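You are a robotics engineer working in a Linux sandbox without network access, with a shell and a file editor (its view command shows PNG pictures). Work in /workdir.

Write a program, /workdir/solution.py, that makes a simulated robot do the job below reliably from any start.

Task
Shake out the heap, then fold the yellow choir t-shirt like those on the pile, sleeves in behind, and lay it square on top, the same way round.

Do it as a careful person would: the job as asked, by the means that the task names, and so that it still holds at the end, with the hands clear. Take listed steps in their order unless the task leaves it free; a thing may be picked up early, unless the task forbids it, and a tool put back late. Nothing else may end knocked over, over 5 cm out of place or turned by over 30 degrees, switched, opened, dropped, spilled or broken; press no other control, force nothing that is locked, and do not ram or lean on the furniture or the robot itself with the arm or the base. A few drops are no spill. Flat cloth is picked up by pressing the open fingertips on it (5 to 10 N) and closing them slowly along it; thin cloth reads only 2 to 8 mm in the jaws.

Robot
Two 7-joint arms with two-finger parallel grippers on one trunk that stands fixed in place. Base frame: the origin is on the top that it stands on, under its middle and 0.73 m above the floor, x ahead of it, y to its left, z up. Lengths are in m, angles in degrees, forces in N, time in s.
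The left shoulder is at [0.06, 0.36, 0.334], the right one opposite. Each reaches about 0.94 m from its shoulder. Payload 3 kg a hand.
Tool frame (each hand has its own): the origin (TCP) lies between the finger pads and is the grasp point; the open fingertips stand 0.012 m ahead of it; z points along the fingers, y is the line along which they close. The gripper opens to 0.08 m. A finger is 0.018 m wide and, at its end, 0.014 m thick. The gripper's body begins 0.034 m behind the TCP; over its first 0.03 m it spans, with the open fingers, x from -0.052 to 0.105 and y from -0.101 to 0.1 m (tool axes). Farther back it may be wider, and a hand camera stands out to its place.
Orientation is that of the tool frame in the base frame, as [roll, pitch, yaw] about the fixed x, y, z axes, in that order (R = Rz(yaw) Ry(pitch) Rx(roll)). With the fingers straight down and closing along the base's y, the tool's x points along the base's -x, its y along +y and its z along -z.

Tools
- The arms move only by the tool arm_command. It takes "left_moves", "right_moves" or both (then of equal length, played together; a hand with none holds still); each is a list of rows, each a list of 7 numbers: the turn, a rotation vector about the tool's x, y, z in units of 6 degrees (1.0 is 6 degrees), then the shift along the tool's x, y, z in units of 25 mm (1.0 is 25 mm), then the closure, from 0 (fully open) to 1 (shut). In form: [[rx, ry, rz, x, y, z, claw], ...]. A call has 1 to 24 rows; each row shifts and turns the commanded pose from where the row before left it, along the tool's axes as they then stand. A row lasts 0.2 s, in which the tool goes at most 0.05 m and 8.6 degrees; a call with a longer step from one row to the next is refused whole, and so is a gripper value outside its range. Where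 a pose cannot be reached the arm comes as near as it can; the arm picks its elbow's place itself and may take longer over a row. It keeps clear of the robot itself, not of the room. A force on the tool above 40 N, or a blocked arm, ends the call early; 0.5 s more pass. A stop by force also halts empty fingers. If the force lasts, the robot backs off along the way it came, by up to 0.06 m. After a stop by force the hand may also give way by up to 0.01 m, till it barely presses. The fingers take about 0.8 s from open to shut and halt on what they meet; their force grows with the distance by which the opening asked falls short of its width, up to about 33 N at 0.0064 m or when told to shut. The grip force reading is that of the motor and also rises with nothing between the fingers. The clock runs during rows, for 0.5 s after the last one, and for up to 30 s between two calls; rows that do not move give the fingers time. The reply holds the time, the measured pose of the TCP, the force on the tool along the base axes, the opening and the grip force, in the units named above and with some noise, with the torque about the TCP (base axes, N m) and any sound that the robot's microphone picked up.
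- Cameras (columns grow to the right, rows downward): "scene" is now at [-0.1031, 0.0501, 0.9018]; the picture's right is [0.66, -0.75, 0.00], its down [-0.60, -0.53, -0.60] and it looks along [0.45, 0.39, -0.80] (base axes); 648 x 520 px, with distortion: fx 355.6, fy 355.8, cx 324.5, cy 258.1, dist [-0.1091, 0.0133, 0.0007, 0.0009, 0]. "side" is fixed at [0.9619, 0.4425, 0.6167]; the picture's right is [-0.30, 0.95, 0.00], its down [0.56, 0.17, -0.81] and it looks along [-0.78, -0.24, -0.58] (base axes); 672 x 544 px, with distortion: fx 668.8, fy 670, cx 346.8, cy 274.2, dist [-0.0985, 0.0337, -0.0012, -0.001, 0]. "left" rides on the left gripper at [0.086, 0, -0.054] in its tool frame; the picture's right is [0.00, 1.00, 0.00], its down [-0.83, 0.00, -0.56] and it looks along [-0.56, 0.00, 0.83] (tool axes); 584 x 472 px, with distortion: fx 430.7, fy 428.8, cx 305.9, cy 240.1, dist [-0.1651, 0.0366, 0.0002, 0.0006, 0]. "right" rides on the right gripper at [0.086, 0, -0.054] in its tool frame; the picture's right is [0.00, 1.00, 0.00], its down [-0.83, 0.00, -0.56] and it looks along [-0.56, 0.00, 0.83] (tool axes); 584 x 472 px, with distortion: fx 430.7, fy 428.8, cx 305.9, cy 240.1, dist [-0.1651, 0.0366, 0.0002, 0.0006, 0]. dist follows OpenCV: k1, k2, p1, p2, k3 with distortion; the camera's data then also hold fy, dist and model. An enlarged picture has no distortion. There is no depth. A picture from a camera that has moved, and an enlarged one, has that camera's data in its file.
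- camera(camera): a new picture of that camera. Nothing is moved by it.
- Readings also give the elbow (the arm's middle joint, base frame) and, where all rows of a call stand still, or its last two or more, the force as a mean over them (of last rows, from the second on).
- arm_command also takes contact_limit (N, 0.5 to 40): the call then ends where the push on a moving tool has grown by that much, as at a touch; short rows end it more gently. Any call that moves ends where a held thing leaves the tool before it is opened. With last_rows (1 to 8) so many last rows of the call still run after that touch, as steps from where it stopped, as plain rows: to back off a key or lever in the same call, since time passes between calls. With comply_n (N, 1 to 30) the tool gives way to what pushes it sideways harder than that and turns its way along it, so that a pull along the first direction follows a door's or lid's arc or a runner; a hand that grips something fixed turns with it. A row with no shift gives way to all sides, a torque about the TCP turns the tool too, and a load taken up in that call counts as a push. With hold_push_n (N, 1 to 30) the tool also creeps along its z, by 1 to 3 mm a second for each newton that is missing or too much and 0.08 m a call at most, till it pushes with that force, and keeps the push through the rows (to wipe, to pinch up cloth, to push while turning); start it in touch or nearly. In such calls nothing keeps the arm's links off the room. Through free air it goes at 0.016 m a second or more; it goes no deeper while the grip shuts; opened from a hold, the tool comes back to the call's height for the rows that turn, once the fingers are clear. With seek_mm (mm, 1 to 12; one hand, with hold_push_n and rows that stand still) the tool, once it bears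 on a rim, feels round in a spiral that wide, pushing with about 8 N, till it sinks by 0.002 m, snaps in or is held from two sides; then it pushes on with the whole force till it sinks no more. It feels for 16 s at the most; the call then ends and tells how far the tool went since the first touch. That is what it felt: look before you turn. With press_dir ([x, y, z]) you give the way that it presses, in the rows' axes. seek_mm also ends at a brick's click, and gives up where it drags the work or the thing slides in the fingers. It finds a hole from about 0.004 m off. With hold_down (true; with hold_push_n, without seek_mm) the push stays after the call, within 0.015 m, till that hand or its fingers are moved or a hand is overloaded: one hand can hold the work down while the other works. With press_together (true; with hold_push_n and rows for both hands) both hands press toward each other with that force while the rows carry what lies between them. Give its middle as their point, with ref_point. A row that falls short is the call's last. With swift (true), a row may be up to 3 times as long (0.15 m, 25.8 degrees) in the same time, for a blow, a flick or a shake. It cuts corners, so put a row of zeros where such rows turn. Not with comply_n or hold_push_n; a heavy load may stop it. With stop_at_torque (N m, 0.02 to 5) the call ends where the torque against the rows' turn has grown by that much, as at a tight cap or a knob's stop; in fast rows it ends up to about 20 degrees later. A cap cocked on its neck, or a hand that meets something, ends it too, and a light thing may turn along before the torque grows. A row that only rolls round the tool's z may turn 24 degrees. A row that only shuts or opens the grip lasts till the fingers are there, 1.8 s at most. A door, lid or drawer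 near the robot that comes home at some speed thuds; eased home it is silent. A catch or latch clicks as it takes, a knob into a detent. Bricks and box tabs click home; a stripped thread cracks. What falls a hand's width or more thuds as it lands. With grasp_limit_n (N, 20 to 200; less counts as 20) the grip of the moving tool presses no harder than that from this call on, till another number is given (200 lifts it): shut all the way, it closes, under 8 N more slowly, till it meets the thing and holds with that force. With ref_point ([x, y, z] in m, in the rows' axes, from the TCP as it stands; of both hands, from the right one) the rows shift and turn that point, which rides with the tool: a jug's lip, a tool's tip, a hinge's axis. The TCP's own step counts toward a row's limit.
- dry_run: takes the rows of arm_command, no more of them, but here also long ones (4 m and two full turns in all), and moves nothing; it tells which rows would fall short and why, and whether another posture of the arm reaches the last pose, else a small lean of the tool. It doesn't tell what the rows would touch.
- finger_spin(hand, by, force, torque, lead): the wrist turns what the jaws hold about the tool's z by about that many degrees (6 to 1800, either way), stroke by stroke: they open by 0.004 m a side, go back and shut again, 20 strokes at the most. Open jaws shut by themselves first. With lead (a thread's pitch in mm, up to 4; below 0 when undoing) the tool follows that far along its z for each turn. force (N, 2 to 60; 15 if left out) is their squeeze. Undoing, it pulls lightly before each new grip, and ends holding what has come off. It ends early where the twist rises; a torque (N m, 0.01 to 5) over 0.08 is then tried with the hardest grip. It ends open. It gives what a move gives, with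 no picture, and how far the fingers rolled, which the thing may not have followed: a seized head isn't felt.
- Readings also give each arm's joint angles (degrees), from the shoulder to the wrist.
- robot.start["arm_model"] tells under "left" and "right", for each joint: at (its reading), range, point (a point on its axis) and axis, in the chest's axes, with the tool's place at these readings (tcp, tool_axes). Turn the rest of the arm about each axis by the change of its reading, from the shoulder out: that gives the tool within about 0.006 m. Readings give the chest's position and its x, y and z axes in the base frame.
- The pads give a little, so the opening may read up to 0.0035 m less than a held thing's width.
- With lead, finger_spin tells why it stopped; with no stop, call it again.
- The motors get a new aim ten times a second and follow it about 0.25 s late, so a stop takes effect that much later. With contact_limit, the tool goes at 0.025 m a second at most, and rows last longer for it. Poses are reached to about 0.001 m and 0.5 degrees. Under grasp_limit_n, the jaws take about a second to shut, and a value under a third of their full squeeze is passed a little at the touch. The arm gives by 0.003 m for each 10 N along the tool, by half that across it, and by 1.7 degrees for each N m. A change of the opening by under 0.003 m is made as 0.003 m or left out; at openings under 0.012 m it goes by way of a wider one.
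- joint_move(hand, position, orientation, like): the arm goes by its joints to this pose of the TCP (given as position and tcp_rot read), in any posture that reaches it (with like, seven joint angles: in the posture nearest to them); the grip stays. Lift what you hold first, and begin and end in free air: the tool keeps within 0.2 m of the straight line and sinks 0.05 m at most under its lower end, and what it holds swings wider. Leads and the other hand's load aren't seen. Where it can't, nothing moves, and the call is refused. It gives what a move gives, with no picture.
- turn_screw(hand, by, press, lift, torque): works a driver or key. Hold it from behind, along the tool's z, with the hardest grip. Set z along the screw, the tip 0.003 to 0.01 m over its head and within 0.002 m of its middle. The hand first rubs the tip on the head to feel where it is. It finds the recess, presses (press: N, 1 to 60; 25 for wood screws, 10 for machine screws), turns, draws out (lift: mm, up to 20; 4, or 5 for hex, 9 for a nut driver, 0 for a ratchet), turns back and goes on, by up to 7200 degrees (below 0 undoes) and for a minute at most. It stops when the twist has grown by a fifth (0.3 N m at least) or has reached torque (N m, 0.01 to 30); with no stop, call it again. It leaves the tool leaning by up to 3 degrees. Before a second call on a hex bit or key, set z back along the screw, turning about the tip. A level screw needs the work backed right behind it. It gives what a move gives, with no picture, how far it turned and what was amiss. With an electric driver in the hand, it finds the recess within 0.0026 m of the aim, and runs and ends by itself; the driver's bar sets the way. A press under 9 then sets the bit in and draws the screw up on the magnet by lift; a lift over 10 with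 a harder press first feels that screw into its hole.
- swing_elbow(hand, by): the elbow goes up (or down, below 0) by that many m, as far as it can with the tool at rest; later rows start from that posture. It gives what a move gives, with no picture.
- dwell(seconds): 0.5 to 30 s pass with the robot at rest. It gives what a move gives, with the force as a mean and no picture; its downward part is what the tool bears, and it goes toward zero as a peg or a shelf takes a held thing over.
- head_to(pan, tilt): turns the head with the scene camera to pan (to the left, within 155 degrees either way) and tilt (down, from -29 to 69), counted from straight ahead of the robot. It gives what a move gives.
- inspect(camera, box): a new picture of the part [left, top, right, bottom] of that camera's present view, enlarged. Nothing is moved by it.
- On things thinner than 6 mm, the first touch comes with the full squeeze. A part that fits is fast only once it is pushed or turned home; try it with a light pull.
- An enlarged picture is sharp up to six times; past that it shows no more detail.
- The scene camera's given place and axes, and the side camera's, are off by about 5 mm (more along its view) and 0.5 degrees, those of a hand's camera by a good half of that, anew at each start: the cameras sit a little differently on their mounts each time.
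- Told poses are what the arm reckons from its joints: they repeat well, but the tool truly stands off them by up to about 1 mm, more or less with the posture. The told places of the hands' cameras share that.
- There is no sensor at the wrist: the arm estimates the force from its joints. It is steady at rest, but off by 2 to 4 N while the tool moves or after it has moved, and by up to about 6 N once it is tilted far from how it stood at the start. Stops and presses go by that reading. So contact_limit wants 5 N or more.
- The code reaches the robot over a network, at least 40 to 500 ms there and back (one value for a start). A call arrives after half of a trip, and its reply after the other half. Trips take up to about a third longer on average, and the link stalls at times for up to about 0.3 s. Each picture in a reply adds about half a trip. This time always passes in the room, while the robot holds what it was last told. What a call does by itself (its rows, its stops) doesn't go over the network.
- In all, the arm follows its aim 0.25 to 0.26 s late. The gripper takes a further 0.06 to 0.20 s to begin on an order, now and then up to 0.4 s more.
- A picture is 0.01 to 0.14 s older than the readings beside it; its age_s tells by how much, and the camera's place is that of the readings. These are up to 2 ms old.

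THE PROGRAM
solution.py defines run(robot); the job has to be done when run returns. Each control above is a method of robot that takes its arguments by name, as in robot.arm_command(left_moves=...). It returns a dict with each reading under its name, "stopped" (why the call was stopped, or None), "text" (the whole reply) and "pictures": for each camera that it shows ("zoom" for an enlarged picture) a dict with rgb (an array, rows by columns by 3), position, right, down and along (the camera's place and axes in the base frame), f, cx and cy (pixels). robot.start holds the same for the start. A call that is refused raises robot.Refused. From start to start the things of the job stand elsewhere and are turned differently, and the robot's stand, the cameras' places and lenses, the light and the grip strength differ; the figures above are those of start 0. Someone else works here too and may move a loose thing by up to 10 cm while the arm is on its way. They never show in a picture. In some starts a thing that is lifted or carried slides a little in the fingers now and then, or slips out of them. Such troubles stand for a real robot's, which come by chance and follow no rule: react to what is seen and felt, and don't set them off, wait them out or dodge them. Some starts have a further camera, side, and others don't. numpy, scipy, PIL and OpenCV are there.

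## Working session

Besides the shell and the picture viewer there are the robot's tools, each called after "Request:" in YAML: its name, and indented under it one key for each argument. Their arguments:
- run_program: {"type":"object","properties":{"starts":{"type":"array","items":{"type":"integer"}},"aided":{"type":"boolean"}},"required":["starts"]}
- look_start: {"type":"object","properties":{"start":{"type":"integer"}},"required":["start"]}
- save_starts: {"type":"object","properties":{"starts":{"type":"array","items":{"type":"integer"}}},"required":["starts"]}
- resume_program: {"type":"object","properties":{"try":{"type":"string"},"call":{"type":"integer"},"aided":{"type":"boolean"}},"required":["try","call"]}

Start 0 reads:
time_s: 0.0
left_position: [0.3312, 0.4784, 0.334]
left_tcp_rot: [-180.0, -0.1, 179.9]
left_contact_force: [-0.1, 0.1, 0.0]
left_ft_torque: [-0.01, 0.0, 0.0]
left_finger_gap: 0.0799
left_grasp_force: 0.2
left_joint angles: [-13.6, -48.4, -9.0, 159.6, -7.2, 68.7, -17.1]
left_elbow: [-0.1201, 0.3298, 0.605]
right_position: [0.5512, 0.0971, 0.3086]
right_tcp_rot: [179.9, 0.1, 180.0]
right_contact_force: [0.0, 0.2, 0.1]
right_ft_torque: [-0.02, 0.0, 0.0]
right_finger_gap: 0.0799
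right_grasp_force: 0.0
right_joint angles: [38.5, 22.7, 5.2, 91.0, -2.2, 66.3, 44.2]
right_elbow: [0.21, -0.2311, 0.594]
chest position: [0.0, 0.0, 0.334]
chest axes: [[1.0, 0.0, 0.0], [0.0, 1.0, 0.0], [0.0, 0.0, 1.0]]
head pan, tilt: [41.4, 53.4]
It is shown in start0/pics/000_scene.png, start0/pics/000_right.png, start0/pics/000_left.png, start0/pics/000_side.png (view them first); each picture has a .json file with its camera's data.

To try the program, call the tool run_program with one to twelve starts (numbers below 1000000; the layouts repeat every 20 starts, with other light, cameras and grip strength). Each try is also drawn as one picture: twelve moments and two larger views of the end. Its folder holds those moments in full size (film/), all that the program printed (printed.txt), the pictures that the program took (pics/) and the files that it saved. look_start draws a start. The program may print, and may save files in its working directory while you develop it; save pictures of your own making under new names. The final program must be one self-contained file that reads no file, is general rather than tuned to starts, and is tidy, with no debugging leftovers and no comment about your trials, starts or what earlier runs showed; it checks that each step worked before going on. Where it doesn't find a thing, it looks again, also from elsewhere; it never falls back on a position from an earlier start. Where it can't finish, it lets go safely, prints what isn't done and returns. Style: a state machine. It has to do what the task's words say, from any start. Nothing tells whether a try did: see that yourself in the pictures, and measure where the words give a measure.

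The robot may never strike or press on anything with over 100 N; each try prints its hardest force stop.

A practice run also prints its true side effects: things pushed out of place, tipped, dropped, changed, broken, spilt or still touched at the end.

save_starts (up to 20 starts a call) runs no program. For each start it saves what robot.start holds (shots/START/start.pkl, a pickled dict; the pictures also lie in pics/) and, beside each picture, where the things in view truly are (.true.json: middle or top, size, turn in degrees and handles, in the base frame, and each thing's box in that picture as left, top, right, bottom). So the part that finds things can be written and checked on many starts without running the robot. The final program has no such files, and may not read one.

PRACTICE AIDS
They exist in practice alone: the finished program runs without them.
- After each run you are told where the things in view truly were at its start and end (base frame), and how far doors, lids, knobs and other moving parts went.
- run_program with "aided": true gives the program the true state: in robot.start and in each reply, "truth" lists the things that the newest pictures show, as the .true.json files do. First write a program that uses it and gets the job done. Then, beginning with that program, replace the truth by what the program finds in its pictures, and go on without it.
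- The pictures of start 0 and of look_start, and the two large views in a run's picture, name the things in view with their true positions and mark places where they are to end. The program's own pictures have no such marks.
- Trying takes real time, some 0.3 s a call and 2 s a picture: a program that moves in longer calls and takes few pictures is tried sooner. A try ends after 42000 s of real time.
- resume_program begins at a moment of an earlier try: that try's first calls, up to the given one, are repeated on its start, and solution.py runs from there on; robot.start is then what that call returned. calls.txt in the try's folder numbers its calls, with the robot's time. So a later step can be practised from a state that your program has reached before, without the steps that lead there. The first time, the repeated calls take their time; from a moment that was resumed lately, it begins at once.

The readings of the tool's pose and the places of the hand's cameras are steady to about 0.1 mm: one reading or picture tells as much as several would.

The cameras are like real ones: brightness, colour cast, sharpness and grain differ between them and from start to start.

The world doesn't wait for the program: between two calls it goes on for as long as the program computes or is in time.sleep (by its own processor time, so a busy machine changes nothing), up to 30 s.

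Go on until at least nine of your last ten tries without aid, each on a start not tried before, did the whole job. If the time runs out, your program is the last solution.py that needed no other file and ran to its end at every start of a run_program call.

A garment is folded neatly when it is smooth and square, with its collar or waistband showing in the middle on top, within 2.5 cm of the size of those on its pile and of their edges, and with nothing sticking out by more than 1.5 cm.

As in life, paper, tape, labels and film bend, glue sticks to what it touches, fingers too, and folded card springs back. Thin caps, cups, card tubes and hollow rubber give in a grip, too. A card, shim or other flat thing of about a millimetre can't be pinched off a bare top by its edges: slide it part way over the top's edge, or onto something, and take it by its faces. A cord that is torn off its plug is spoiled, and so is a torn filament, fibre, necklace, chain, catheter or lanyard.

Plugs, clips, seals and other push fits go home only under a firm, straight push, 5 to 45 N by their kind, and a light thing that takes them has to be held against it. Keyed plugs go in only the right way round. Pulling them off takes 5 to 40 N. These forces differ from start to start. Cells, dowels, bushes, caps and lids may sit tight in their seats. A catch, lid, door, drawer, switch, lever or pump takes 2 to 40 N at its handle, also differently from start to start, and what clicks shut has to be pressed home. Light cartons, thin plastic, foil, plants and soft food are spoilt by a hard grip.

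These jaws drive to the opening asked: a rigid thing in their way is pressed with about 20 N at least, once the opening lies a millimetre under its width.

```bash
cd /workdir; ls -laR . | head -50; nproc; free -g; python3 -c "import sys; print(sys.version)"; pip list 2>/dev/null
```

```text
.:
total 16
drwxr-xr-x  4 agent agent 4096 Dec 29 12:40 .
drwxr-xr-x 22 root  root  4096 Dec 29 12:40 ..
drwxr-xr-x  2 agent agent 4096 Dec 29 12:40 pics
drwxr-xr-x  3 agent agent 4096 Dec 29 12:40 start0

./pics:
total 8
drwxr-xr-x 2 agent agent 4096 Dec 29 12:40 .
drwxr-xr-x 4 agent agent 4096 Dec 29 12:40 ..

./start0:
total 12
drwxr-xr-x 3 agent agent 4096 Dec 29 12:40 .
drwxr-xr-x 4 agent agent 4096 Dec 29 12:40 ..
drwxr-xr-x 2 agent agent 4096 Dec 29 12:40 pics

./start0/pics:
total 1648
drwxr-xr-x 2 agent agent   4096 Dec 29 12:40 .
drwxr-xr-x 3 agent agent   4096 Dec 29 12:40 ..
-rw-r--r-- 1 agent agent    271 Jan  1  1970 000_left.json
-rw-r--r-- 1 agent agent 361346 Jan  1  1970 000_left.png
-rw-r--r-- 1 agent agent    273 Jan  1  1970 000_right.json
-rw-r--r-- 1 agent agent 304960 Jan  1  1970 000_right.png
-rw-r--r-- 1 agent agent    277 Jan  1  1970 000_scene.json
-rw-r--r-- 1 agent agent 428001 Jan  1  1970 000_scene.png
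-rw-r--r-- 1 agent agent    275 Jan  1  1970 000_side.json
-rw-r--r-- 1 agent agent 559940 Jan  1  1970 000_side.png
2
               total        used        free      shared  buff/cache   available
Mem:               3           0           3           0           0           3
Swap:              0           0           0
3.13.15 (main, Aug  5 2026, 12:25:43) [GCC 15.3.0]
```

View /workdir/start0/pics/000_scene.png

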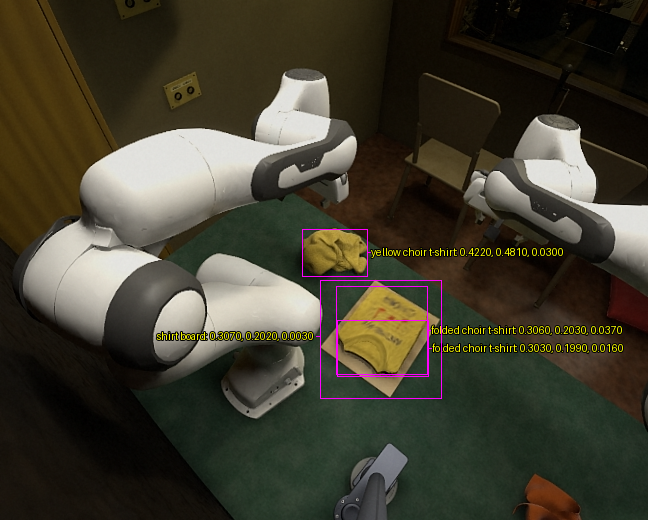

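View /workdir/start0/pics/000_right.png

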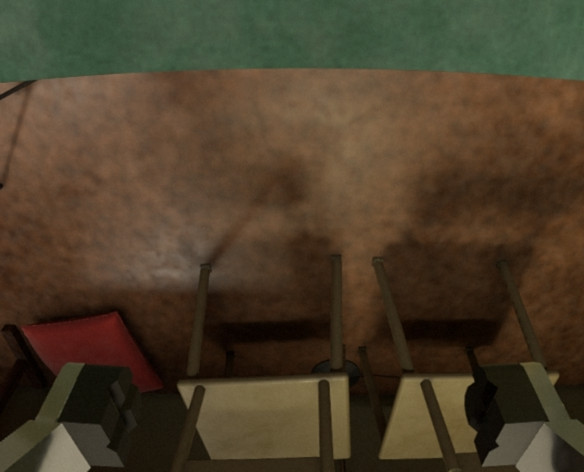

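View /workdir/start0/pics/000_left.png

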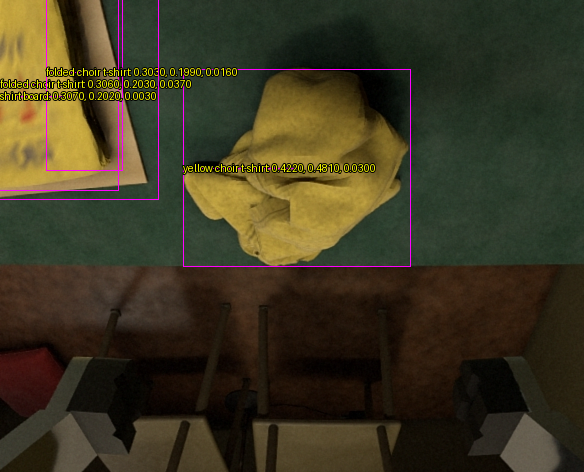

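View /workdir/start0/pics/000_side.png

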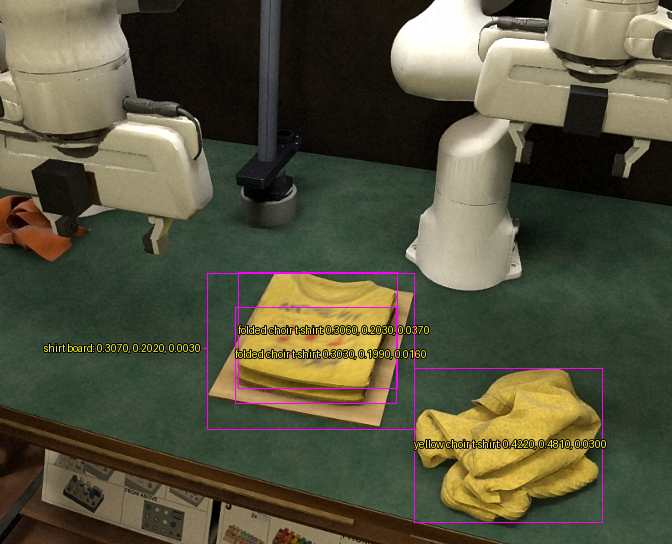

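Request:
save_starts:
  starts: [0,1,2,3,4,5,6,7,8,9,10,11,12,13,14,15,16,17,18,19]

```text
shots/0: start.pkl, pics/000_scene.true.json, pics/000_right.true.json, pics/000_left.true.json, pics/000_side.true.json
shots/1: start.pkl, pics/000_scene.true.json, pics/000_right.true.json, pics/000_left.true.json, pics/000_side.true.json
shots/2: start.pkl, pics/000_scene.true.json, pics/000_right.true.json, pics/000_left.true.json, pics/000_side.true.json
shots/3: start.pkl, pics/000_scene.true.json, pics/000_right.true.json, pics/000_left.true.json, pics/000_side.true.json
shots/4: start.pkl, pics/000_scene.true.json, pics/000_right.true.json, pics/000_left.true.json, pics/000_side.true.json
shots/5: start.pkl, pics/000_scene.true.json, pics/000_right.true.json, pics/000_left.true.json, pics/000_side.true.json
shots/6: start.pkl, pics/000_scene.true.json, pics/000_right.true.json, pics/000_left.true.json, pics/000_side.true.json
shots/7: start.pkl, pics/000_scene.true.json, pics/000_right.true.json, pics/000_left.true.json, pics/000_side.true.json
shots/8: start.pkl, pics/000_scene.true.json, pics/000_right.true.json, pics/000_left.true.json, pics/000_side.true.json
shots/9: start.pkl, pics/000_scene.true.json, pics/000_right.true.json, pics/000_left.true.json, pics/000_side.true.json
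shots/10: start.pkl, pics/000_scene.true.json, pics/000_right.true.json, pics/000_left.true.json, pics/000_side.true.json
shots/11: start.pkl, pics/000_scene.true.json, pics/000_right.true.json, pics/000_left.true.json, pics/000_side.true.json
shots/12: start.pkl, pics/000_scene.true.json, pics/000_right.true.json, pics/000_left.true.json, pics/000_side.true.json
shots/13: start.pkl, pics/000_scene.true.json, pics/000_right.true.json, pics/000_left.true.json, pics/000_side.true.json
shots/14: start.pkl, pics/000_scene.true.json, pics/000_right.true.json, pics/000_left.true.json, pics/000_side.true.json
shots/15: start.pkl, pics/000_scene.true.json, pics/000_right.true.json, pics/000_left.true.json, pics/000_side.true.json
shots/16: start.pkl, pics/000_scene.true.json, pics/000_right.true.json, pics/000_left.true.json, pics/000_side.true.json
shots/17: start.pkl, pics/000_scene.true.json, pics/000_right.true.json, pics/000_left.true.json, pics/000_side.true.json
shots/18: start.pkl, pics/000_scene.true.json, pics/000_right.true.json, pics/000_left.true.json, pics/000_side.true.json
shots/19: start.pkl, pics/000_scene.true.json, pics/000_right.true.json, pics/000_left.true.json, pics/000_side.true.json
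```

```bash
cd /workdir; cat start0/pics/*.json; python3 -c "
import numpy, scipy, cv2, PIL
print(numpy.__version__, scipy.__version__, cv2.__version__, PIL.__version__)
"; python3 -c "
import pkgutil
print([m.name for m in pkgutil.iter_modules() if 'site-packages' in str(m.module_finder)])"; which gcc g++ cc clang; df -h /workdir
```

```text
{"position": [0.244, 0.4776, 0.3889], "right": [0.0013, 1.0, 0.0006], "down": [0.828, -0.0014, 0.5607], "along": [0.5607, -0.0002, -0.828], "f": 430.7, "cx": 305.9, "cy": 240.1, "fy": 428.8, "dist": [-0.1651, 0.0366, 0.0002, 0.0006, 0], "model": "radial", "age_s": 0.108}{"position": [0.4639, 0.0973, 0.3625], "right": [-0.0009, 1.0, 0.0017], "down": [0.8268, -0.0002, 0.5625], "along": [0.5625, 0.002, -0.8268], "f": 430.7, "cx": 305.9, "cy": 240.1, "fy": 428.8, "dist": [-0.1651, 0.0366, 0.0002, 0.0006, 0], "model": "radial", "age_s": 0.122}{"position": [-0.1031, 0.0501, 0.9018], "right": [0.6619, -0.7496, 0.0], "down": [-0.6021, -0.5316, -0.5956], "along": [0.4465, 0.3942, -0.8033], "f": 355.6, "cx": 324.5, "cy": 258.1, "fy": 355.8, "dist": [-0.1091, 0.0133, 0.0007, 0.0009, 0], "model": "radial", "age_s": 0.103}{"position": [0.9619, 0.4425, 0.6167], "right": [-0.2965, 0.955, 0.0], "down": [0.5564, 0.1727, -0.8128], "along": [-0.7763, -0.241, -0.5825], "f": 668.8, "cx": 346.8, "cy": 274.2, "fy": 670.0, "dist": [-0.0985, 0.0337, -0.0012, -0.001, 0], "model": "radial", "age_s": 0.112}2.3.5 1.16.1 4.12.0 12.3.0
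['OpenGL', 'PIL', 'absl', 'etils', 'fsspec', 'glfw', 'importlib_resources', 'mujoco', 'numpy', 'scipy', 'typing_extensions', 'zipp']
Filesystem      Size  Used Avail Use% Mounted on
/dev/vda        252G  1.5G   80G   2% /which: no gcc in (/usr/local/sbin:/usr/local/bin:/usr/sbin:/usr/bin:/sbin:/bin)
which: no g++ in (/usr/local/sbin:/usr/local/bin:/usr/sbin:/usr/bin:/sbin:/bin)
which: no cc in (/usr/local/sbin:/usr/local/bin:/usr/sbin:/usr/bin:/sbin:/bin)
which: no clang in (/usr/local/sbin:/usr/local/bin:/usr/sbin:/usr/bin:/sbin:/bin)
```

```bash
cd /workdir; ls shots/0 shots/0/pics; cat shots/0/pics/000_scene.true.json; echo; python3 -c "
import pickle
s=pickle.load(open('shots/0/start.pkl','rb'))
for k,v in s.items():
    if k=='pictures':
        for c,p in v.items(): print(c,{a:(b if a!='rgb' else b.shape) for a,b in p.items()})
    else: print(k,':',v)
"; python3 -c "import mujoco; print(mujoco.__version__)"
```

```text
shots/0:
pics
start.pkl

shots/0/pics:
000_left.json
000_left.png
000_left.true.json
000_right.json
000_right.png
000_right.true.json
000_scene.json
000_scene.png
000_scene.true.json
000_side.json
000_side.png
000_side.true.json
{"time_s": 0.0, "things": [{"name": "yellow choir t-shirt", "centre": [0.422, 0.481, 0.03], "corners": [[0.322, 0.481, 0.016], [0.429, 0.365, 0.01], [0.525, 0.458, 0.002], [0.435, 0.575, 0.011]], "top_z": 0.09, "own_corners": [[0.432, 0.512, 0.002], [0.444, 0.454, 0.002], [0.433, 0.37, 0.001], [0.373, 0.517, 0.001]], "lies_open": 0.2, "neck": [0.415, 0.463, 0.052], "box": [302, 229, 367, 276]}, {"name": "folded choir t-shirt", "centre": [0.306, 0.203, 0.037], "size": [0.189, 0.229, 0.021], "yaw": 95.0, "tilt": 0, "foot_top_z": [0.027, 0.048], "box": [336, 286, 427, 374]}, {"name": "folded choir t-shirt", "centre": [0.303,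 0.199, 0.016], "size": [0.189, 0.229, 0.021], "yaw": 93.0, "tilt": 0, "foot_top_z": [0.004, 0.028], "box": [337, 320, 428, 376]}, {"name": "shirt board", "centre": [0.307, 0.202, 0.003], "size": [0.22, 0.27, 0.006], "yaw": 94.0, "tilt": 0, "foot_top_z": [0.0, 0.006], "box": [320, 280, 441, 398]}]}
stopped : None
text : time_s: 0.0
left_position: [0.3312, 0.4784, 0.334]
left_tcp_rot: [-180.0, -0.1, 179.9]
left_contact_force: [-0.1, 0.1, 0.0]
left_ft_torque: [-0.01, 0.0, 0.0]
left_finger_gap: 0.0799
left_grasp_force: 0.2
left_joint angles: [-13.6, -48.4, -9.0, 159.6, -7.2, 68.7, -17.1]
left_elbow: [-0.1201, 0.3298, 0.605]
right_position: [0.5512, 0.0971, 0.3086]
right_tcp_rot: [179.9, 0.1, 180.0]
right_contact_force: [0.0, 0.2, 0.1]
right_ft_torque: [-0.02, 0.0, 0.0]
right_finger_gap: 0.0799
right_grasp_force: 0.0
right_joint angles: [38.5, 22.7, 5.2, 91.0, -2.2, 66.3, 44.2]
right_elbow: [0.21, -0.2311, 0.594]
chest position: [0.0, 0.0, 0.334]
chest axes: [[1.0, 0.0, 0.0], [0.0, 1.0, 0.0], [0.0, 0.0, 1.0]]
head pan, tilt: [41.4, 53.4]
time_s : 0.0
left_position : [0.3312, 0.4784, 0.334]
left_tcp_rot : [-180.0, -0.1, 179.9]
left_contact_force : [-0.1, 0.1, 0.0]
left_ft_torque : [-0.01, 0.0, 0.0]
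left_finger_gap : 0.0799
left_grasp_force : 0.2
left_joint angles : [-13.6, -48.4, -9.0, 159.6, -7.2, 68.7, -17.1]
left_elbow : [-0.1201, 0.3298, 0.605]
right_position : [0.5512, 0.0971, 0.3086]
right_tcp_rot : [179.9, 0.1, 180.0]
right_contact_force : [0.0, 0.2, 0.1]
right_ft_torque : [-0.02, 0.0, 0.0]
right_finger_gap : 0.0799
right_grasp_force : 0.0
right_joint angles : [38.5, 22.7, 5.2, 91.0, -2.2, 66.3, 44.2]
right_elbow : [0.21, -0.2311, 0.594]
chest position : [0.0, 0.0, 0.334]
chest axes : [[1.0, 0.0, 0.0], [0.0, 1.0, 0.0], [0.0, 0.0, 1.0]]
head pan, tilt : [41.4, 53.4]
scene {'position': array([-0.1031,  0.0501,  0.9018]), 'right': array([ 0.6619, -0.7496,  0.    ]), 'down': array([-0.6021, -0.5316, -0.5956]), 'along': array([ 0.4465,  0.3942, -0.8033]), 'f': 355.6, 'cx': 324.5, 'cy': 258.1, 'fy': 355.8, 'dist': array([-0.1091,  0.0133,  0.0007,  0.0009,  0.    ]), 'model': 'radial', 'age_s': 0.103, 'rgb': (520, 648, 3)}
right {'position': array([0.4639, 0.0973, 0.3625]), 'right': array([-9.0e-04,  1.0e+00,  1.7e-03]), 'down': array([ 8.268e-01, -2.000e-04,  5.625e-01]), 'along': array([ 0.5625,  0.002 , -0.8268]), 'f': 430.7, 'cx': 305.9, 'cy': 240.1, 'fy': 428.8, 'dist': array([-0.1651,  0.0366,  0.0002,  0.0006,  0.    ]), 'model': 'radial', 'age_s': 0.122, 'rgb': (472, 584, 3)}
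left {'position': array([0.244 , 0.4776, 0.3889]), 'right': array([1.3e-03, 1.0e+00, 6.0e-04]), 'down': array([ 0.828 , -0.0014,  0.5607]), 'along': array([ 5.607e-01, -2.000e-04, -8.280e-01]), 'f': 430.7, 'cx': 305.9, 'cy': 240.1, 'fy': 428.8, 'dist': array([-0.1651,  0.0366,  0.0002,  0.0006,  0.    ]), 'model': 'radial', 'age_s': 0.108, 'rgb': (472, 584, 3)}
side {'position': array([0.9619, 0.4425, 0.6167]), 'right': array([-0.2965,  0.955 ,  0.    ]), 'down': array([ 0.5564,  0.1727, -0.8128]), 'along': array([-0.7763, -0.241 , -0.5825]), 'f': 668.8, 'cx': 346.8, 'cy': 274.2, 'fy': 670.0, 'dist': array([-0.0985,  0.0337, -0.0012, -0.001 ,  0.    ]), 'model': 'radial', 'age_s': 0.112, 'rgb': (544, 672, 3)}
arm_model : {'left': {'at': [-13.63, -48.41, -9.0, 159.58, -7.23, 68.72, -17.07], 'range': [[-164.0, 164.0], [-99.0, 99.0], [-164.0, 164.0], [6.0, 174.0], [-164.0, 164.0], [-33.0, 179.0], [-209.0, 119.0]], 'point': [[0.06, 0.36, 0.0], [0.06, 0.36, 0.0], [-0.1697, 0.3043, 0.2098], [-0.1202, 0.3296, 0.2707], [0.2473, 0.4527, 0.2071], [0.2473, 0.4527, 0.2071], [0.3313, 0.4784, 0.0999]], 'axis': [[0.0, 0.0, -1.0], [-0.2357, 0.9718, 0.0], [0.7268, 0.1763, -0.6638], [-0.3337, 0.9354, -0.117], [-0.8906, -0.2722, 0.3643], [-0.2922, 0.9564, 0.0002], [0.0014, 0.0002, 1.0]], 'slides': [False, False, False, False, False, False, False], 'tcp': [0.3312, 0.4784, -0.0001], 'tool_axes': [[-1.0, 0.0015, 0.0014], [0.0015, 1.0, -0.0002], [-0.0014, -0.0002, -1.0]]}, 'right': {'at': [38.54, 22.71, 5.24, 91.01, -2.2, 66.29, 44.21], 'range': [[-164.0, 164.0], [-99.0, 99.0], [-164.0, 164.0], [6.0, 174.0], [-164.0, 164.0], [-33.0, 179.0], [-209.0, 119.0]], 'point': [[0.06, -0.36, 0.0], [0.06, -0.36, 0.0], [0.1554, -0.284, 0.2915], [0.21, -0.2309, 0.2598], [0.4879, 0.0354, 0.1815], [0.4879, 0.0354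, 0.1815], [0.551, 0.097, 0.0746]], 'axis': [[0.0, 0.0, 1.0], [-0.623, 0.7822, 0.0], [0.302, 0.2406, 0.9224], [-0.6863, 0.7264, 0.0353], [0.6562, 0.6394, -0.4007], [-0.6979, 0.7162, 0.0002], [0.001, 0.0012, -1.0]], 'slides': [False, False, False, False, False, False, False], 'tcp': [0.5511, 0.0971, -0.0254], 'tool_axes': [[-1.0, -0.0008, -0.001], [-0.0008, 1.0, 0.0012], [0.001, 0.0012, -1.0]]}}
3.10.0
```

```bash
cd /workdir; python3 -c "
import pickle, json,glob
import numpy as np
from PIL import Image
for i in range(20):
    s=pickle.load(open(f'shots/{i}/start.pkl','rb'))
    print(i, list(s['pictures']), s['left_position'], s['right_position'], s.get('head pan, tilt'), s['pictures']['scene']['position'], s['chest position'] if 'chest position' in s else '', s['pictures']['side']['position'] if 'side' in s['pictures'] else '')
    seen={}
    for f in glob.glob(f'shots/{i}/pics/*.true.json'):
        d=json.load(open(f))
        for t in (d if isinstance(d,list) else d.get('things',d)):
            seen[str({k:v for k,v in t.items() if k!='box'})]=1
    for k in seen: print('    ',k)
"
```

```text
0 ['scene', 'right', 'left', 'side'] [0.3312, 0.4784, 0.334] [0.5512, 0.0971, 0.3086] [41.4, 53.4] [-0.1031  0.0501  0.9018] [0.0, 0.0, 0.334] [0.9619 0.4425 0.6167]
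     {'name': 'yellow choir t-shirt', 'centre': [0.422, 0.481, 0.03], 'corners': [[0.322, 0.481, 0.016], [0.429, 0.365, 0.01], [0.525, 0.458, 0.002], [0.435, 0.575, 0.011]], 'top_z': 0.09, 'own_corners': [[0.432, 0.512, 0.002], [0.444, 0.454, 0.002], [0.433, 0.37, 0.001], [0.373, 0.517, 0.001]], 'lies_open': 0.2, 'neck': [0.415, 0.463, 0.052]}
     {'name': 'folded choir t-shirt', 'centre': [0.306, 0.203, 0.037], 'size': [0.189, 0.229, 0.021], 'yaw': 95.0, 'tilt': 0, 'foot_top_z': [0.027, 0.048]}
     {'name': 'folded choir t-shirt', 'centre': [0.303, 0.199, 0.016], 'size': [0.189, 0.229, 0.021], 'yaw': 93.0, 'tilt': 0, 'foot_top_z': [0.004, 0.028]}
     {'name': 'shirt board', 'centre': [0.307, 0.202, 0.003], 'size': [0.22, 0.27, 0.006], 'yaw': 94.0, 'tilt': 0, 'foot_top_z': [0.0, 0.006]}
1 ['scene', 'right', 'left', 'side'] [0.4136, 0.4797, 0.3698] [0.485, 0.0012, 0.3533] [37.0, 52.2] [-0.0984  0.0464  0.9034] [-0.0, 0.0002, 0.334] [0.8851 0.6129 0.6072]
     {'name': 'yellow choir t-shirt', 'centre': [0.422, 0.481, 0.03], 'corners': [[0.322, 0.481, 0.016], [0.429, 0.365, 0.01], [0.525, 0.458, 0.002], [0.435, 0.575, 0.011]], 'top_z': 0.09, 'own_corners': [[0.432, 0.512, 0.002], [0.444, 0.454, 0.002], [0.433, 0.37, 0.001], [0.373, 0.517, 0.001]], 'lies_open': 0.2, 'neck': [0.415, 0.463, 0.052]}
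     {'name': 'folded choir t-shirt', 'centre': [0.349, 0.22, 0.037], 'size': [0.189, 0.229, 0.021], 'yaw': 98.0, 'tilt': 0, 'foot_top_z': [0.027, 0.048]}
     {'name': 'folded choir t-shirt', 'centre': [0.346, 0.213, 0.016], 'size': [0.189, 0.229, 0.021], 'yaw': 96.0, 'tilt': 0, 'foot_top_z': [0.004, 0.028]}
     {'name': 'shirt board', 'centre': [0.349, 0.218, 0.003], 'size': [0.22, 0.27, 0.006], 'yaw': 97.0, 'tilt': 0, 'foot_top_z': [0.0, 0.006]}
2 ['scene', 'right', 'left', 'side'] [0.4493, 0.5123, 0.3583] [0.4849, 0.0245, 0.3348] [37.5, 57.1] [-0.1031  0.0437  0.897 ] [-0.0, 0.0, 0.3339] [0.196  0.8542 0.6314]
     {'name': 'yellow choir t-shirt', 'centre': [0.428, 0.459, 0.03], 'corners': [[0.325, 0.482, 0.002], [0.415, 0.365, 0.011], [0.528, 0.459, 0.016], [0.421, 0.575, 0.01]], 'top_z': 0.09, 'own_corners': [[0.418, 0.428, 0.002], [0.406, 0.486, 0.002], [0.417, 0.57, 0.001], [0.477, 0.423, 0.001]], 'lies_open': 0.19, 'neck': [0.435, 0.477, 0.052]}
     {'name': 'folded choir t-shirt', 'centre': [0.319, 0.236, 0.037], 'size': [0.189, 0.229, 0.021], 'yaw': 85.0, 'tilt': 0, 'foot_top_z': [0.027, 0.048]}
     {'name': 'folded choir t-shirt', 'centre': [0.318, 0.239, 0.016], 'size': [0.189, 0.229, 0.021], 'yaw': 84.0, 'tilt': 0, 'foot_top_z': [0.004, 0.028]}
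     {'name': 'shirt board', 'centre': [0.32, 0.235, 0.003], 'size': [0.22, 0.27, 0.006], 'yaw': 84.0, 'tilt': 0, 'foot_top_z': [0.0, 0.006]}
3 ['scene', 'right', 'left', 'side'] [0.3642, 0.5597, 0.2992] [0.5501, 0.1045, 0.2989] [42.6, 45.2] [-0.0985  0.0566  0.9132] [-0.0001, 0.0001, 0.3339] [1.0305 0.2747 0.5796]
     {'name': 'yellow choir t-shirt', 'centre': [0.42, 0.464, 0.033], 'corners': [[0.326, 0.482, 0.018], [0.493, 0.365, 0.005], [0.52, 0.415, 0.001], [0.392, 0.576, 0.006]], 'top_z': 0.115, 'own_corners': [[0.485, 0.467, 0.002], [0.429, 0.469, 0.001], [0.392, 0.562, 0.001], [0.477, 0.387, 0.006]], 'lies_open': 0.2, 'neck': [0.338, 0.47, 0.002]}
     {'name': 'folded choir t-shirt', 'centre': [0.376, 0.177, 0.037], 'size': [0.189, 0.229, 0.021], 'yaw': 94.0, 'tilt': 0, 'foot_top_z': [0.027, 0.048]}
     {'name': 'folded choir t-shirt', 'centre': [0.372, 0.174, 0.016], 'size': [0.189, 0.229, 0.021], 'yaw': 92.0, 'tilt': 0, 'foot_top_z': [0.004, 0.028]}
     {'name': 'shirt board', 'centre': [0.376, 0.176, 0.003], 'size': [0.22, 0.27, 0.006], 'yaw': 93.0, 'tilt': 0, 'foot_top_z': [0.0, 0.006]}
4 ['scene', 'right', 'left', 'side'] [0.3313, 0.463, 0.29] [0.5532, 0.0852, 0.3548] [30.7, 53.3] [-0.0946  0.0388  0.902 ] [0.0001, -0.0, 0.334] [0.8298 0.238  0.796 ]
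     {'name': 'yellow choir t-shirt', 'centre': [0.428, 0.459, 0.03], 'corners': [[0.325, 0.482, 0.002], [0.414, 0.365, 0.011], [0.528, 0.459, 0.016], [0.421, 0.575, 0.01]], 'top_z': 0.09, 'own_corners': [[0.417, 0.428, 0.002], [0.406, 0.486, 0.002], [0.417, 0.571, 0.001], [0.477, 0.424, 0.001]], 'lies_open': 0.19, 'neck': [0.434, 0.477, 0.051]}
     {'name': 'folded choir t-shirt', 'centre': [0.32, 0.184, 0.037], 'size': [0.189, 0.229, 0.021], 'yaw': 96.0, 'tilt': 0, 'foot_top_z': [0.027, 0.048]}
     {'name': 'folded choir t-shirt', 'centre': [0.316, 0.179, 0.016], 'size': [0.189, 0.229, 0.021], 'yaw': 95.0, 'tilt': 0, 'foot_top_z': [0.004, 0.028]}
     {'name': 'shirt board', 'centre': [0.32, 0.182, 0.003], 'size': [0.22, 0.27, 0.006], 'yaw': 95.0, 'tilt': 0, 'foot_top_z': [0.0, 0.006]}
5 ['scene', 'right', 'left', 'side'] [0.4594, 0.4897, 0.3116] [0.6487, 0.0016, 0.2832] [56.2, 48.9] [-0.1154  0.0667  0.9079] [0.0, -0.0001, 0.3339] [1.2717 0.4595 0.9375]
     {'name': 'yellow choir t-shirt', 'centre': [0.428, 0.459, 0.03], 'corners': [[0.325, 0.482, 0.002], [0.414, 0.365, 0.011], [0.528, 0.459, 0.016], [0.421, 0.575, 0.01]], 'top_z': 0.09, 'own_corners': [[0.417, 0.428, 0.002], [0.406, 0.486, 0.002], [0.417, 0.571, 0.001], [0.477, 0.424, 0.001]], 'lies_open': 0.19, 'neck': [0.434, 0.477, 0.051]}
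     {'name': 'folded choir t-shirt', 'centre': [0.333, 0.164, 0.037], 'size': [0.189, 0.229, 0.021], 'yaw': 68.0, 'tilt': 0, 'foot_top_z': [0.027, 0.048]}
     {'name': 'folded choir t-shirt', 'centre': [0.333, 0.161, 0.016], 'size': [0.189, 0.229, 0.021], 'yaw': 67.0, 'tilt': 0, 'foot_top_z': [0.004, 0.028]}
6 ['scene', 'right', 'left', 'side'] [0.3722, 0.5595, 0.3058] [0.4845, 0.0255, 0.3653] [33.9, 54.1] [-0.0977  0.0419  0.9009] [0.0, -0.0001, 0.334] [0.983  0.2535 0.6863]
     {'name': 'yellow choir t-shirt', 'centre': [0.43, 0.476, 0.033], 'corners': [[0.33, 0.525, 0.001], [0.458, 0.364, 0.006], [0.524, 0.458, 0.018], [0.356, 0.575, 0.005]], 'top_z': 0.115, 'own_corners': [[0.365, 0.473, 0.002], [0.42, 0.471, 0.001], [0.458, 0.378, 0.001], [0.373, 0.554, 0.006]], 'lies_open': 0.2, 'neck': [0.512, 0.47, 0.002]}
     {'name': 'folded choir t-shirt', 'centre': [0.359, 0.227, 0.037], 'size': [0.189, 0.229, 0.021], 'yaw': 100.0, 'tilt': 0, 'foot_top_z': [0.027, 0.048]}
     {'name': 'folded choir t-shirt', 'centre': [0.356, 0.22, 0.016], 'size': [0.189, 0.229, 0.021], 'yaw': 98.0, 'tilt': 0, 'foot_top_z': [0.004, 0.028]}
     {'name': 'shirt board', 'centre': [0.359, 0.226, 0.003], 'size': [0.22, 0.27, 0.006], 'yaw': 99.0, 'tilt': 0, 'foot_top_z': [0.0, 0.006]}
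7 ['scene', 'right', 'left', 'side'] [0.3584, 0.5086, 0.302] [0.5533, 0.0455, 0.282] [34.8, 42.8] [-0.0897  0.0489  0.9168] [-0.0001, -0.0002, 0.334] [0.9036 0.553  0.6637]
     {'name': 'yellow choir t-shirt', 'centre': [0.428, 0.459, 0.03], 'corners': [[0.325, 0.482, 0.002], [0.414, 0.365, 0.011], [0.528, 0.459, 0.016], [0.421, 0.575, 0.01]], 'top_z': 0.09, 'own_corners': [[0.417, 0.428, 0.002], [0.406, 0.486, 0.002], [0.417, 0.571, 0.001], [0.477, 0.424, 0.001]], 'lies_open': 0.19, 'neck': [0.434, 0.477, 0.051]}
     {'name': 'folded choir t-shirt', 'centre': [0.328, 0.175, 0.037], 'size': [0.189, 0.229, 0.021], 'yaw': 108.0, 'tilt': 0, 'foot_top_z': [0.027, 0.048]}
     {'name': 'folded choir t-shirt', 'centre': [0.327, 0.171, 0.016], 'size': [0.189, 0.229, 0.021], 'yaw': 107.0, 'tilt': 0, 'foot_top_z': [0.004, 0.028]}
     {'name': 'shirt board', 'centre': [0.329, 0.173, 0.003], 'size': [0.22, 0.27, 0.006], 'yaw': 108.0, 'tilt': 0, 'foot_top_z': [0.0, 0.006]}
8 ['scene', 'right', 'left', 'side'] [0.3981, 0.5406, 0.2927] [0.5546, 0.0797, 0.3047] [39.7, 46.1] [-0.0962  0.0529  0.912 ] [-0.0001, -0.0001, 0.334] [0.982  0.3039 0.6663]
     {'name': 'yellow choir t-shirt', 'centre': [0.42, 0.464, 0.033], 'corners': [[0.326, 0.482, 0.018], [0.493, 0.365, 0.005], [0.52, 0.415, 0.001], [0.392, 0.576, 0.006]], 'top_z': 0.115, 'own_corners': [[0.485, 0.467, 0.002], [0.429, 0.469, 0.001], [0.392, 0.562, 0.001], [0.477, 0.387, 0.006]], 'lies_open': 0.2, 'neck': [0.338, 0.47, 0.002]}
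     {'name': 'folded choir t-shirt', 'centre': [0.335, 0.221, 0.037], 'size': [0.189, 0.229, 0.021], 'yaw': 98.0, 'tilt': 0, 'foot_top_z': [0.027, 0.048]}
     {'name': 'folded choir t-shirt', 'centre': [0.332, 0.214, 0.016], 'size': [0.189, 0.229, 0.021], 'yaw': 97.0, 'tilt': 0, 'foot_top_z': [0.004, 0.028]}
     {'name': 'shirt board', 'centre': [0.336, 0.22, 0.003], 'size': [0.22, 0.27, 0.006], 'yaw': 98.0, 'tilt': 0, 'foot_top_z': [0.0, 0.006]}
9 ['scene', 'right', 'left', 'side'] [0.3534, 0.4461, 0.3248] [0.5536, 0.0846, 0.3584] [37.8, 52.5] [-0.0993  0.047   0.903 ] [0.0001, -0.0, 0.3341] [0.9326 0.4705 0.6858]
     {'name': 'yellow choir t-shirt', 'centre': [0.422, 0.481, 0.03], 'corners': [[0.322, 0.481, 0.016], [0.429, 0.365, 0.01], [0.525, 0.458, 0.002], [0.435, 0.575, 0.011]], 'top_z': 0.09, 'own_corners': [[0.432, 0.513, 0.002], [0.444, 0.454, 0.002], [0.433, 0.37, 0.001], [0.372, 0.517, 0.001]], 'lies_open': 0.2, 'neck': [0.415, 0.463, 0.052]}
     {'name': 'folded choir t-shirt', 'centre': [0.344, 0.186, 0.037], 'size': [0.189, 0.229, 0.021], 'yaw': 99.0, 'tilt': 0, 'foot_top_z': [0.027, 0.048]}
     {'name': 'folded choir t-shirt', 'centre': [0.341, 0.178, 0.016], 'size': [0.189, 0.229, 0.021], 'yaw': 97.0, 'tilt': 0, 'foot_top_z': [0.004, 0.028]}
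     {'name': 'shirt board', 'centre': [0.344, 0.184, 0.003], 'size': [0.22, 0.27, 0.006], 'yaw': 98.0, 'tilt': 0, 'foot_top_z': [0.0, 0.006]}
10 ['scene', 'right', 'left', 'side'] [0.3985, 0.4971, 0.3721] [0.5576, 0.0531, 0.2701] [50.3, 52.8] [-0.1112  0.0588  0.9026] [-0.0001, 0.0001, 0.334] [0.8537 0.5541 0.7066]
     {'name': 'yellow choir t-shirt', 'centre': [0.43, 0.476, 0.033], 'corners': [[0.33, 0.525, 0.001], [0.458, 0.364, 0.006], [0.524, 0.458, 0.018], [0.356, 0.575, 0.005]], 'top_z': 0.115, 'own_corners': [[0.365, 0.473, 0.002], [0.42, 0.471, 0.001], [0.458, 0.378, 0.001], [0.373, 0.554, 0.006]], 'lies_open': 0.2, 'neck': [0.512, 0.47, 0.002]}
     {'name': 'folded choir t-shirt', 'centre': [0.298, 0.225, 0.037], 'size': [0.189, 0.229, 0.021], 'yaw': 93.0, 'tilt': 0, 'foot_top_z': [0.027, 0.048]}
     {'name': 'folded choir t-shirt', 'centre': [0.294, 0.222, 0.016], 'size': [0.189, 0.229, 0.021], 'yaw': 92.0, 'tilt': 0, 'foot_top_z': [0.004, 0.028]}
     {'name': 'shirt board', 'centre': [0.298, 0.224, 0.003], 'size': [0.22, 0.27, 0.006], 'yaw': 92.0, 'tilt': 0, 'foot_top_z': [0.0, 0.006]}
11 ['scene', 'right', 'left', 'side'] [0.3709, 0.5602, 0.2658] [0.5775, 0.0338, 0.3352] [34.2, 56.1] [-0.0997  0.041   0.8983] [-0.0001, -0.0, 0.3339] [0.8576 0.5131 0.8121]
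     {'name': 'yellow choir t-shirt', 'centre': [0.422, 0.481, 0.03], 'corners': [[0.322, 0.481, 0.016], [0.429, 0.365, 0.01], [0.525, 0.458, 0.002], [0.435, 0.575, 0.011]], 'top_z': 0.09, 'own_corners': [[0.432, 0.513, 0.002], [0.444, 0.454, 0.002], [0.433, 0.37, 0.001], [0.372, 0.517, 0.001]], 'lies_open': 0.2, 'neck': [0.415, 0.463, 0.052]}
     {'name': 'folded choir t-shirt', 'centre': [0.342, 0.219, 0.037], 'size': [0.189, 0.229, 0.021], 'yaw': 96.0, 'tilt': 0, 'foot_top_z': [0.027, 0.048]}
     {'name': 'folded choir t-shirt', 'centre': [0.338, 0.214, 0.016], 'size': [0.189, 0.229, 0.021], 'yaw': 95.0, 'tilt': 0, 'foot_top_z': [0.004, 0.028]}
     {'name': 'shirt board', 'centre': [0.342, 0.218, 0.003], 'size': [0.22, 0.27, 0.006], 'yaw': 95.0, 'tilt': 0, 'foot_top_z': [0.0, 0.006]}
12 ['scene', 'right', 'left', 'side'] [0.3183, 0.4854, 0.3475] [0.4792, 0.0762, 0.3717] [38.0, 51.4] [-0.0985  0.048   0.9046] [-0.0, 0.0002, 0.334] [0.9644 0.8421 0.9133]
     {'name': 'yellow choir t-shirt', 'centre': [0.42, 0.464, 0.033], 'corners': [[0.326, 0.482, 0.018], [0.493, 0.365, 0.005], [0.52, 0.415, 0.001], [0.392, 0.576, 0.006]], 'top_z': 0.115, 'own_corners': [[0.485, 0.467, 0.002], [0.429, 0.469, 0.001], [0.392, 0.562, 0.001], [0.477, 0.387, 0.006]], 'lies_open': 0.2, 'neck': [0.338, 0.47, 0.002]}
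     {'name': 'folded choir t-shirt', 'centre': [0.324, 0.22, 0.037], 'size': [0.189, 0.229, 0.021], 'yaw': 75.0, 'tilt': 0, 'foot_top_z': [0.027, 0.048]}
     {'name': 'folded choir t-shirt', 'centre': [0.324, 0.222, 0.016], 'size': [0.189, 0.229, 0.021], 'yaw': 74.0, 'tilt': 0, 'foot_top_z': [0.004, 0.028]}
     {'name': 'shirt board', 'centre': [0.325, 0.218, 0.003], 'size': [0.22, 0.27, 0.006], 'yaw': 75.0, 'tilt': 0, 'foot_top_z': [0.0, 0.006]}
13 ['scene', 'right', 'left', 'side'] [0.4112, 0.5315, 0.3586] [0.5546, 0.078, 0.2896] [36.5, 55.7] [-0.101   0.0436  0.8988] [-0.0002, -0.0001, 0.3341] [0.8976 0.395  0.7375]
     {'name': 'yellow choir t-shirt', 'centre': [0.428, 0.459, 0.03], 'corners': [[0.325, 0.482, 0.002], [0.415, 0.365, 0.011], [0.528, 0.459, 0.016], [0.421, 0.575, 0.01]], 'top_z': 0.09, 'own_corners': [[0.418, 0.428, 0.002], [0.406, 0.486, 0.002], [0.417, 0.57, 0.001], [0.477, 0.423, 0.001]], 'lies_open': 0.19, 'neck': [0.435, 0.477, 0.051]}
     {'name': 'folded choir t-shirt', 'centre': [0.319, 0.182, 0.037], 'size': [0.189, 0.229, 0.021], 'yaw': 68.0, 'tilt': 0, 'foot_top_z': [0.027, 0.048]}
     {'name': 'folded choir t-shirt', 'centre': [0.319, 0.178, 0.016], 'size': [0.189, 0.229, 0.021], 'yaw': 67.0, 'tilt': 0, 'foot_top_z': [0.004, 0.028]}
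     {'name': 'shirt board', 'centre': [0.319, 0.18, 0.003], 'size': [0.22, 0.27, 0.006], 'yaw': 67.0, 'tilt': 0, 'foot_top_z': [0.0, 0.006]}
14 ['scene', 'right', 'left', 'side'] [0.4694, 0.4846, 0.3362] [0.5331, 0.1039, 0.3625] [28.7, 43.5] [-0.0854  0.0408  0.9157] [-0.0, 0.0001, 0.334] [0.2313 0.7191 0.774 ]
     {'name': 'yellow choir t-shirt', 'centre': [0.43, 0.476, 0.033], 'corners': [[0.33, 0.525, 0.001], [0.458, 0.365, 0.006], [0.524, 0.458, 0.018], [0.356, 0.576, 0.005]], 'top_z': 0.115, 'own_corners': [[0.364, 0.473, 0.002], [0.42, 0.471, 0.001], [0.458, 0.378, 0.001], [0.372, 0.554, 0.006]], 'lies_open': 0.2, 'neck': [0.512, 0.47, 0.002]}
     {'name': 'folded choir t-shirt', 'centre': [0.34, 0.219, 0.037], 'size': [0.189, 0.229, 0.021], 'yaw': 80.0, 'tilt': 0, 'foot_top_z': [0.027, 0.048]}
     {'name': 'folded choir t-shirt', 'centre': [0.339, 0.224, 0.016], 'size': [0.189, 0.229, 0.021], 'yaw': 79.0, 'tilt': 0, 'foot_top_z': [0.004, 0.028]}
     {'name': 'shirt board', 'centre': [0.34, 0.217, 0.003], 'size': [0.22, 0.27, 0.006], 'yaw': 80.0, 'tilt': 0, 'foot_top_z': [0.0, 0.006]}
15 ['scene', 'right', 'left', 'side'] [0.4047, 0.4831, 0.2751] [0.5577, 0.0488, 0.2923] [32.5, 52.7] [-0.0954  0.0412  0.9027] [0.0, -0.0, 0.334] [0.8919 0.274  0.7459]
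     {'name': 'yellow choir t-shirt', 'centre': [0.43, 0.476, 0.033], 'corners': [[0.33, 0.525, 0.001], [0.458, 0.365, 0.006], [0.524, 0.458, 0.018], [0.356, 0.576, 0.005]], 'top_z': 0.115, 'own_corners': [[0.364, 0.473, 0.002], [0.42, 0.471, 0.001], [0.458, 0.378, 0.001], [0.372, 0.554, 0.006]], 'lies_open': 0.2, 'neck': [0.512, 0.47, 0.002]}
     {'name': 'folded choir t-shirt', 'centre': [0.324, 0.203, 0.037], 'size': [0.189, 0.229, 0.021], 'yaw': 103.0, 'tilt': 0, 'foot_top_z': [0.027, 0.048]}
     {'name': 'folded choir t-shirt', 'centre': [0.321, 0.196, 0.016], 'size': [0.189, 0.229, 0.021], 'yaw': 102.0, 'tilt': 0, 'foot_top_z': [0.004, 0.028]}
     {'name': 'shirt board', 'centre': [0.324, 0.202, 0.003], 'size': [0.22, 0.27, 0.006], 'yaw': 103.0, 'tilt': 0, 'foot_top_z': [0.0, 0.006]}
16 ['scene', 'right', 'left', 'side'] [0.4569, 0.507, 0.3513] [0.4785, 0.0821, 0.2717] [34.4, 43.9] [-0.0901  0.0478  0.9151] [-0.0001, -0.0002, 0.3341] [0.7602 0.4412 0.7908]
     {'name': 'yellow choir t-shirt', 'centre': [0.43, 0.476, 0.033], 'corners': [[0.33, 0.525, 0.001], [0.458, 0.365, 0.006], [0.524, 0.458, 0.018], [0.356, 0.576, 0.005]], 'top_z': 0.115, 'own_corners': [[0.364, 0.473, 0.002], [0.42, 0.471, 0.001], [0.458, 0.378, 0.001], [0.372, 0.554, 0.006]], 'lies_open': 0.2, 'neck': [0.512, 0.47, 0.002]}
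     {'name': 'folded choir t-shirt', 'centre': [0.326, 0.176, 0.037], 'size': [0.189, 0.229, 0.021], 'yaw': 78.0, 'tilt': 0, 'foot_top_z': [0.027, 0.048]}
     {'name': 'folded choir t-shirt', 'centre': [0.325, 0.18, 0.016], 'size': [0.189, 0.229, 0.021], 'yaw': 77.0, 'tilt': 0, 'foot_top_z': [0.004, 0.028]}
     {'name': 'shirt board', 'centre': [0.326, 0.175, 0.003], 'size': [0.22, 0.27, 0.006], 'yaw': 78.0, 'tilt': 0, 'foot_top_z': [0.0, 0.006]}
17 ['scene', 'right', 'left', 'side'] [0.3484, 0.524, 0.3506] [0.5183, 0.0354, 0.2647] [32.4, 53.1] [-0.0957  0.0407  0.9022] [-0.0, 0.0, 0.3339] [0.9774 0.1144 0.6102]
     {'name': 'yellow choir t-shirt', 'centre': [0.422, 0.481, 0.03], 'corners': [[0.322, 0.481, 0.016], [0.429, 0.365, 0.01], [0.525, 0.458, 0.002], [0.435, 0.575, 0.011]], 'top_z': 0.09, 'own_corners': [[0.432, 0.513, 0.002], [0.444, 0.454, 0.002], [0.433, 0.37, 0.001], [0.372, 0.517, 0.001]], 'lies_open': 0.2, 'neck': [0.415, 0.463, 0.052]}
     {'name': 'folded choir t-shirt', 'centre': [0.336, 0.208, 0.037], 'size': [0.189, 0.229, 0.021], 'yaw': 77.0, 'tilt': 0, 'foot_top_z': [0.027, 0.048]}
     {'name': 'folded choir t-shirt', 'centre': [0.335, 0.211, 0.016], 'size': [0.189, 0.229, 0.021], 'yaw': 76.0, 'tilt': 0, 'foot_top_z': [0.004, 0.028]}
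     {'name': 'shirt board', 'centre': [0.336, 0.206, 0.003], 'size': [0.22, 0.27, 0.006], 'yaw': 77.0, 'tilt': 0, 'foot_top_z': [0.0, 0.006]}
18 ['scene', 'right', 'left', 'side'] [0.3257, 0.4761, 0.2867] [0.5942, 0.0376, 0.3162] [28.1, 53.5] [-0.0932  0.0357  0.9016] [-0.0001, -0.0, 0.334] [0.9774 0.8627 0.9349]
     {'name': 'yellow choir t-shirt', 'centre': [0.422, 0.481, 0.03], 'corners': [[0.322, 0.481, 0.016], [0.429, 0.365, 0.01], [0.525, 0.458, 0.002], [0.435, 0.575, 0.011]], 'top_z': 0.09, 'own_corners': [[0.432, 0.512, 0.002], [0.444, 0.454, 0.002], [0.433, 0.37, 0.001], [0.373, 0.517, 0.001]], 'lies_open': 0.2, 'neck': [0.415, 0.463, 0.052]}
     {'name': 'folded choir t-shirt', 'centre': [0.285, 0.187, 0.037], 'size': [0.189, 0.229, 0.021], 'yaw': 85.0, 'tilt': 0, 'foot_top_z': [0.027, 0.048]}
     {'name': 'folded choir t-shirt', 'centre': [0.284, 0.191, 0.016], 'size': [0.189, 0.229, 0.021], 'yaw': 83.0, 'tilt': 0, 'foot_top_z': [0.004, 0.028]}
     {'name': 'shirt board', 'centre': [0.286, 0.186, 0.003], 'size': [0.22, 0.27, 0.006], 'yaw': 84.0, 'tilt': 0, 'foot_top_z': [0.0, 0.006]}
19 ['scene', 'right', 'left', 'side'] [0.3323, 0.4528, 0.3294] [0.5561, 0.0526, 0.3604] [30.1, 51.4] [-0.0926  0.0391  0.9046] [0.0, 0.0001, 0.334] [1.0322 0.2978 0.6197]
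     {'name': 'yellow choir t-shirt', 'centre': [0.422, 0.481, 0.03], 'corners': [[0.322, 0.481, 0.016], [0.429, 0.365, 0.01], [0.525, 0.458, 0.002], [0.435, 0.575, 0.011]], 'top_z': 0.09, 'own_corners': [[0.432, 0.513, 0.002], [0.444, 0.454, 0.002], [0.433, 0.37, 0.001], [0.372, 0.517, 0.001]], 'lies_open': 0.2, 'neck': [0.415, 0.463, 0.052]}
     {'name': 'folded choir t-shirt', 'centre': [0.295, 0.196, 0.037], 'size': [0.189, 0.229, 0.021], 'yaw': 80.0, 'tilt': 0, 'foot_top_z': [0.027, 0.048]}
     {'name': 'folded choir t-shirt', 'centre': [0.294, 0.202, 0.016], 'size': [0.189, 0.229, 0.021], 'yaw': 79.0, 'tilt': 0, 'foot_top_z': [0.004, 0.028]}
     {'name': 'shirt board', 'centre': [0.295, 0.195, 0.003], 'size': [0.22, 0.27, 0.006], 'yaw': 80.0, 'tilt': 0, 'foot_top_z': [0.0, 0.006]}
```

```bash
cd /workdir; mkdir -p dev; python3 -c "
import pickle
import numpy as np
from PIL import Image, ImageDraw
for cam in ['scene','side']:
  for h in range(2):
    W=Image.new('RGB',(480*4,384*3))
    for k,i in enumerate(range(h*10,h*10+10)):
        s=pickle.load(open(f'shots/{i}/start.pkl','rb'))
        im=Image.fromarray(s['pictures'][cam]['rgb']).resize((480,384))
        ImageDraw.Draw(im).text((5,5),str(i),fill='red')
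        W.paste(im,((k%4)*480,(k//4)*384))
    W.save(f'dev/m_{cam}{h}.png')
"
```

```text
(no output)
```

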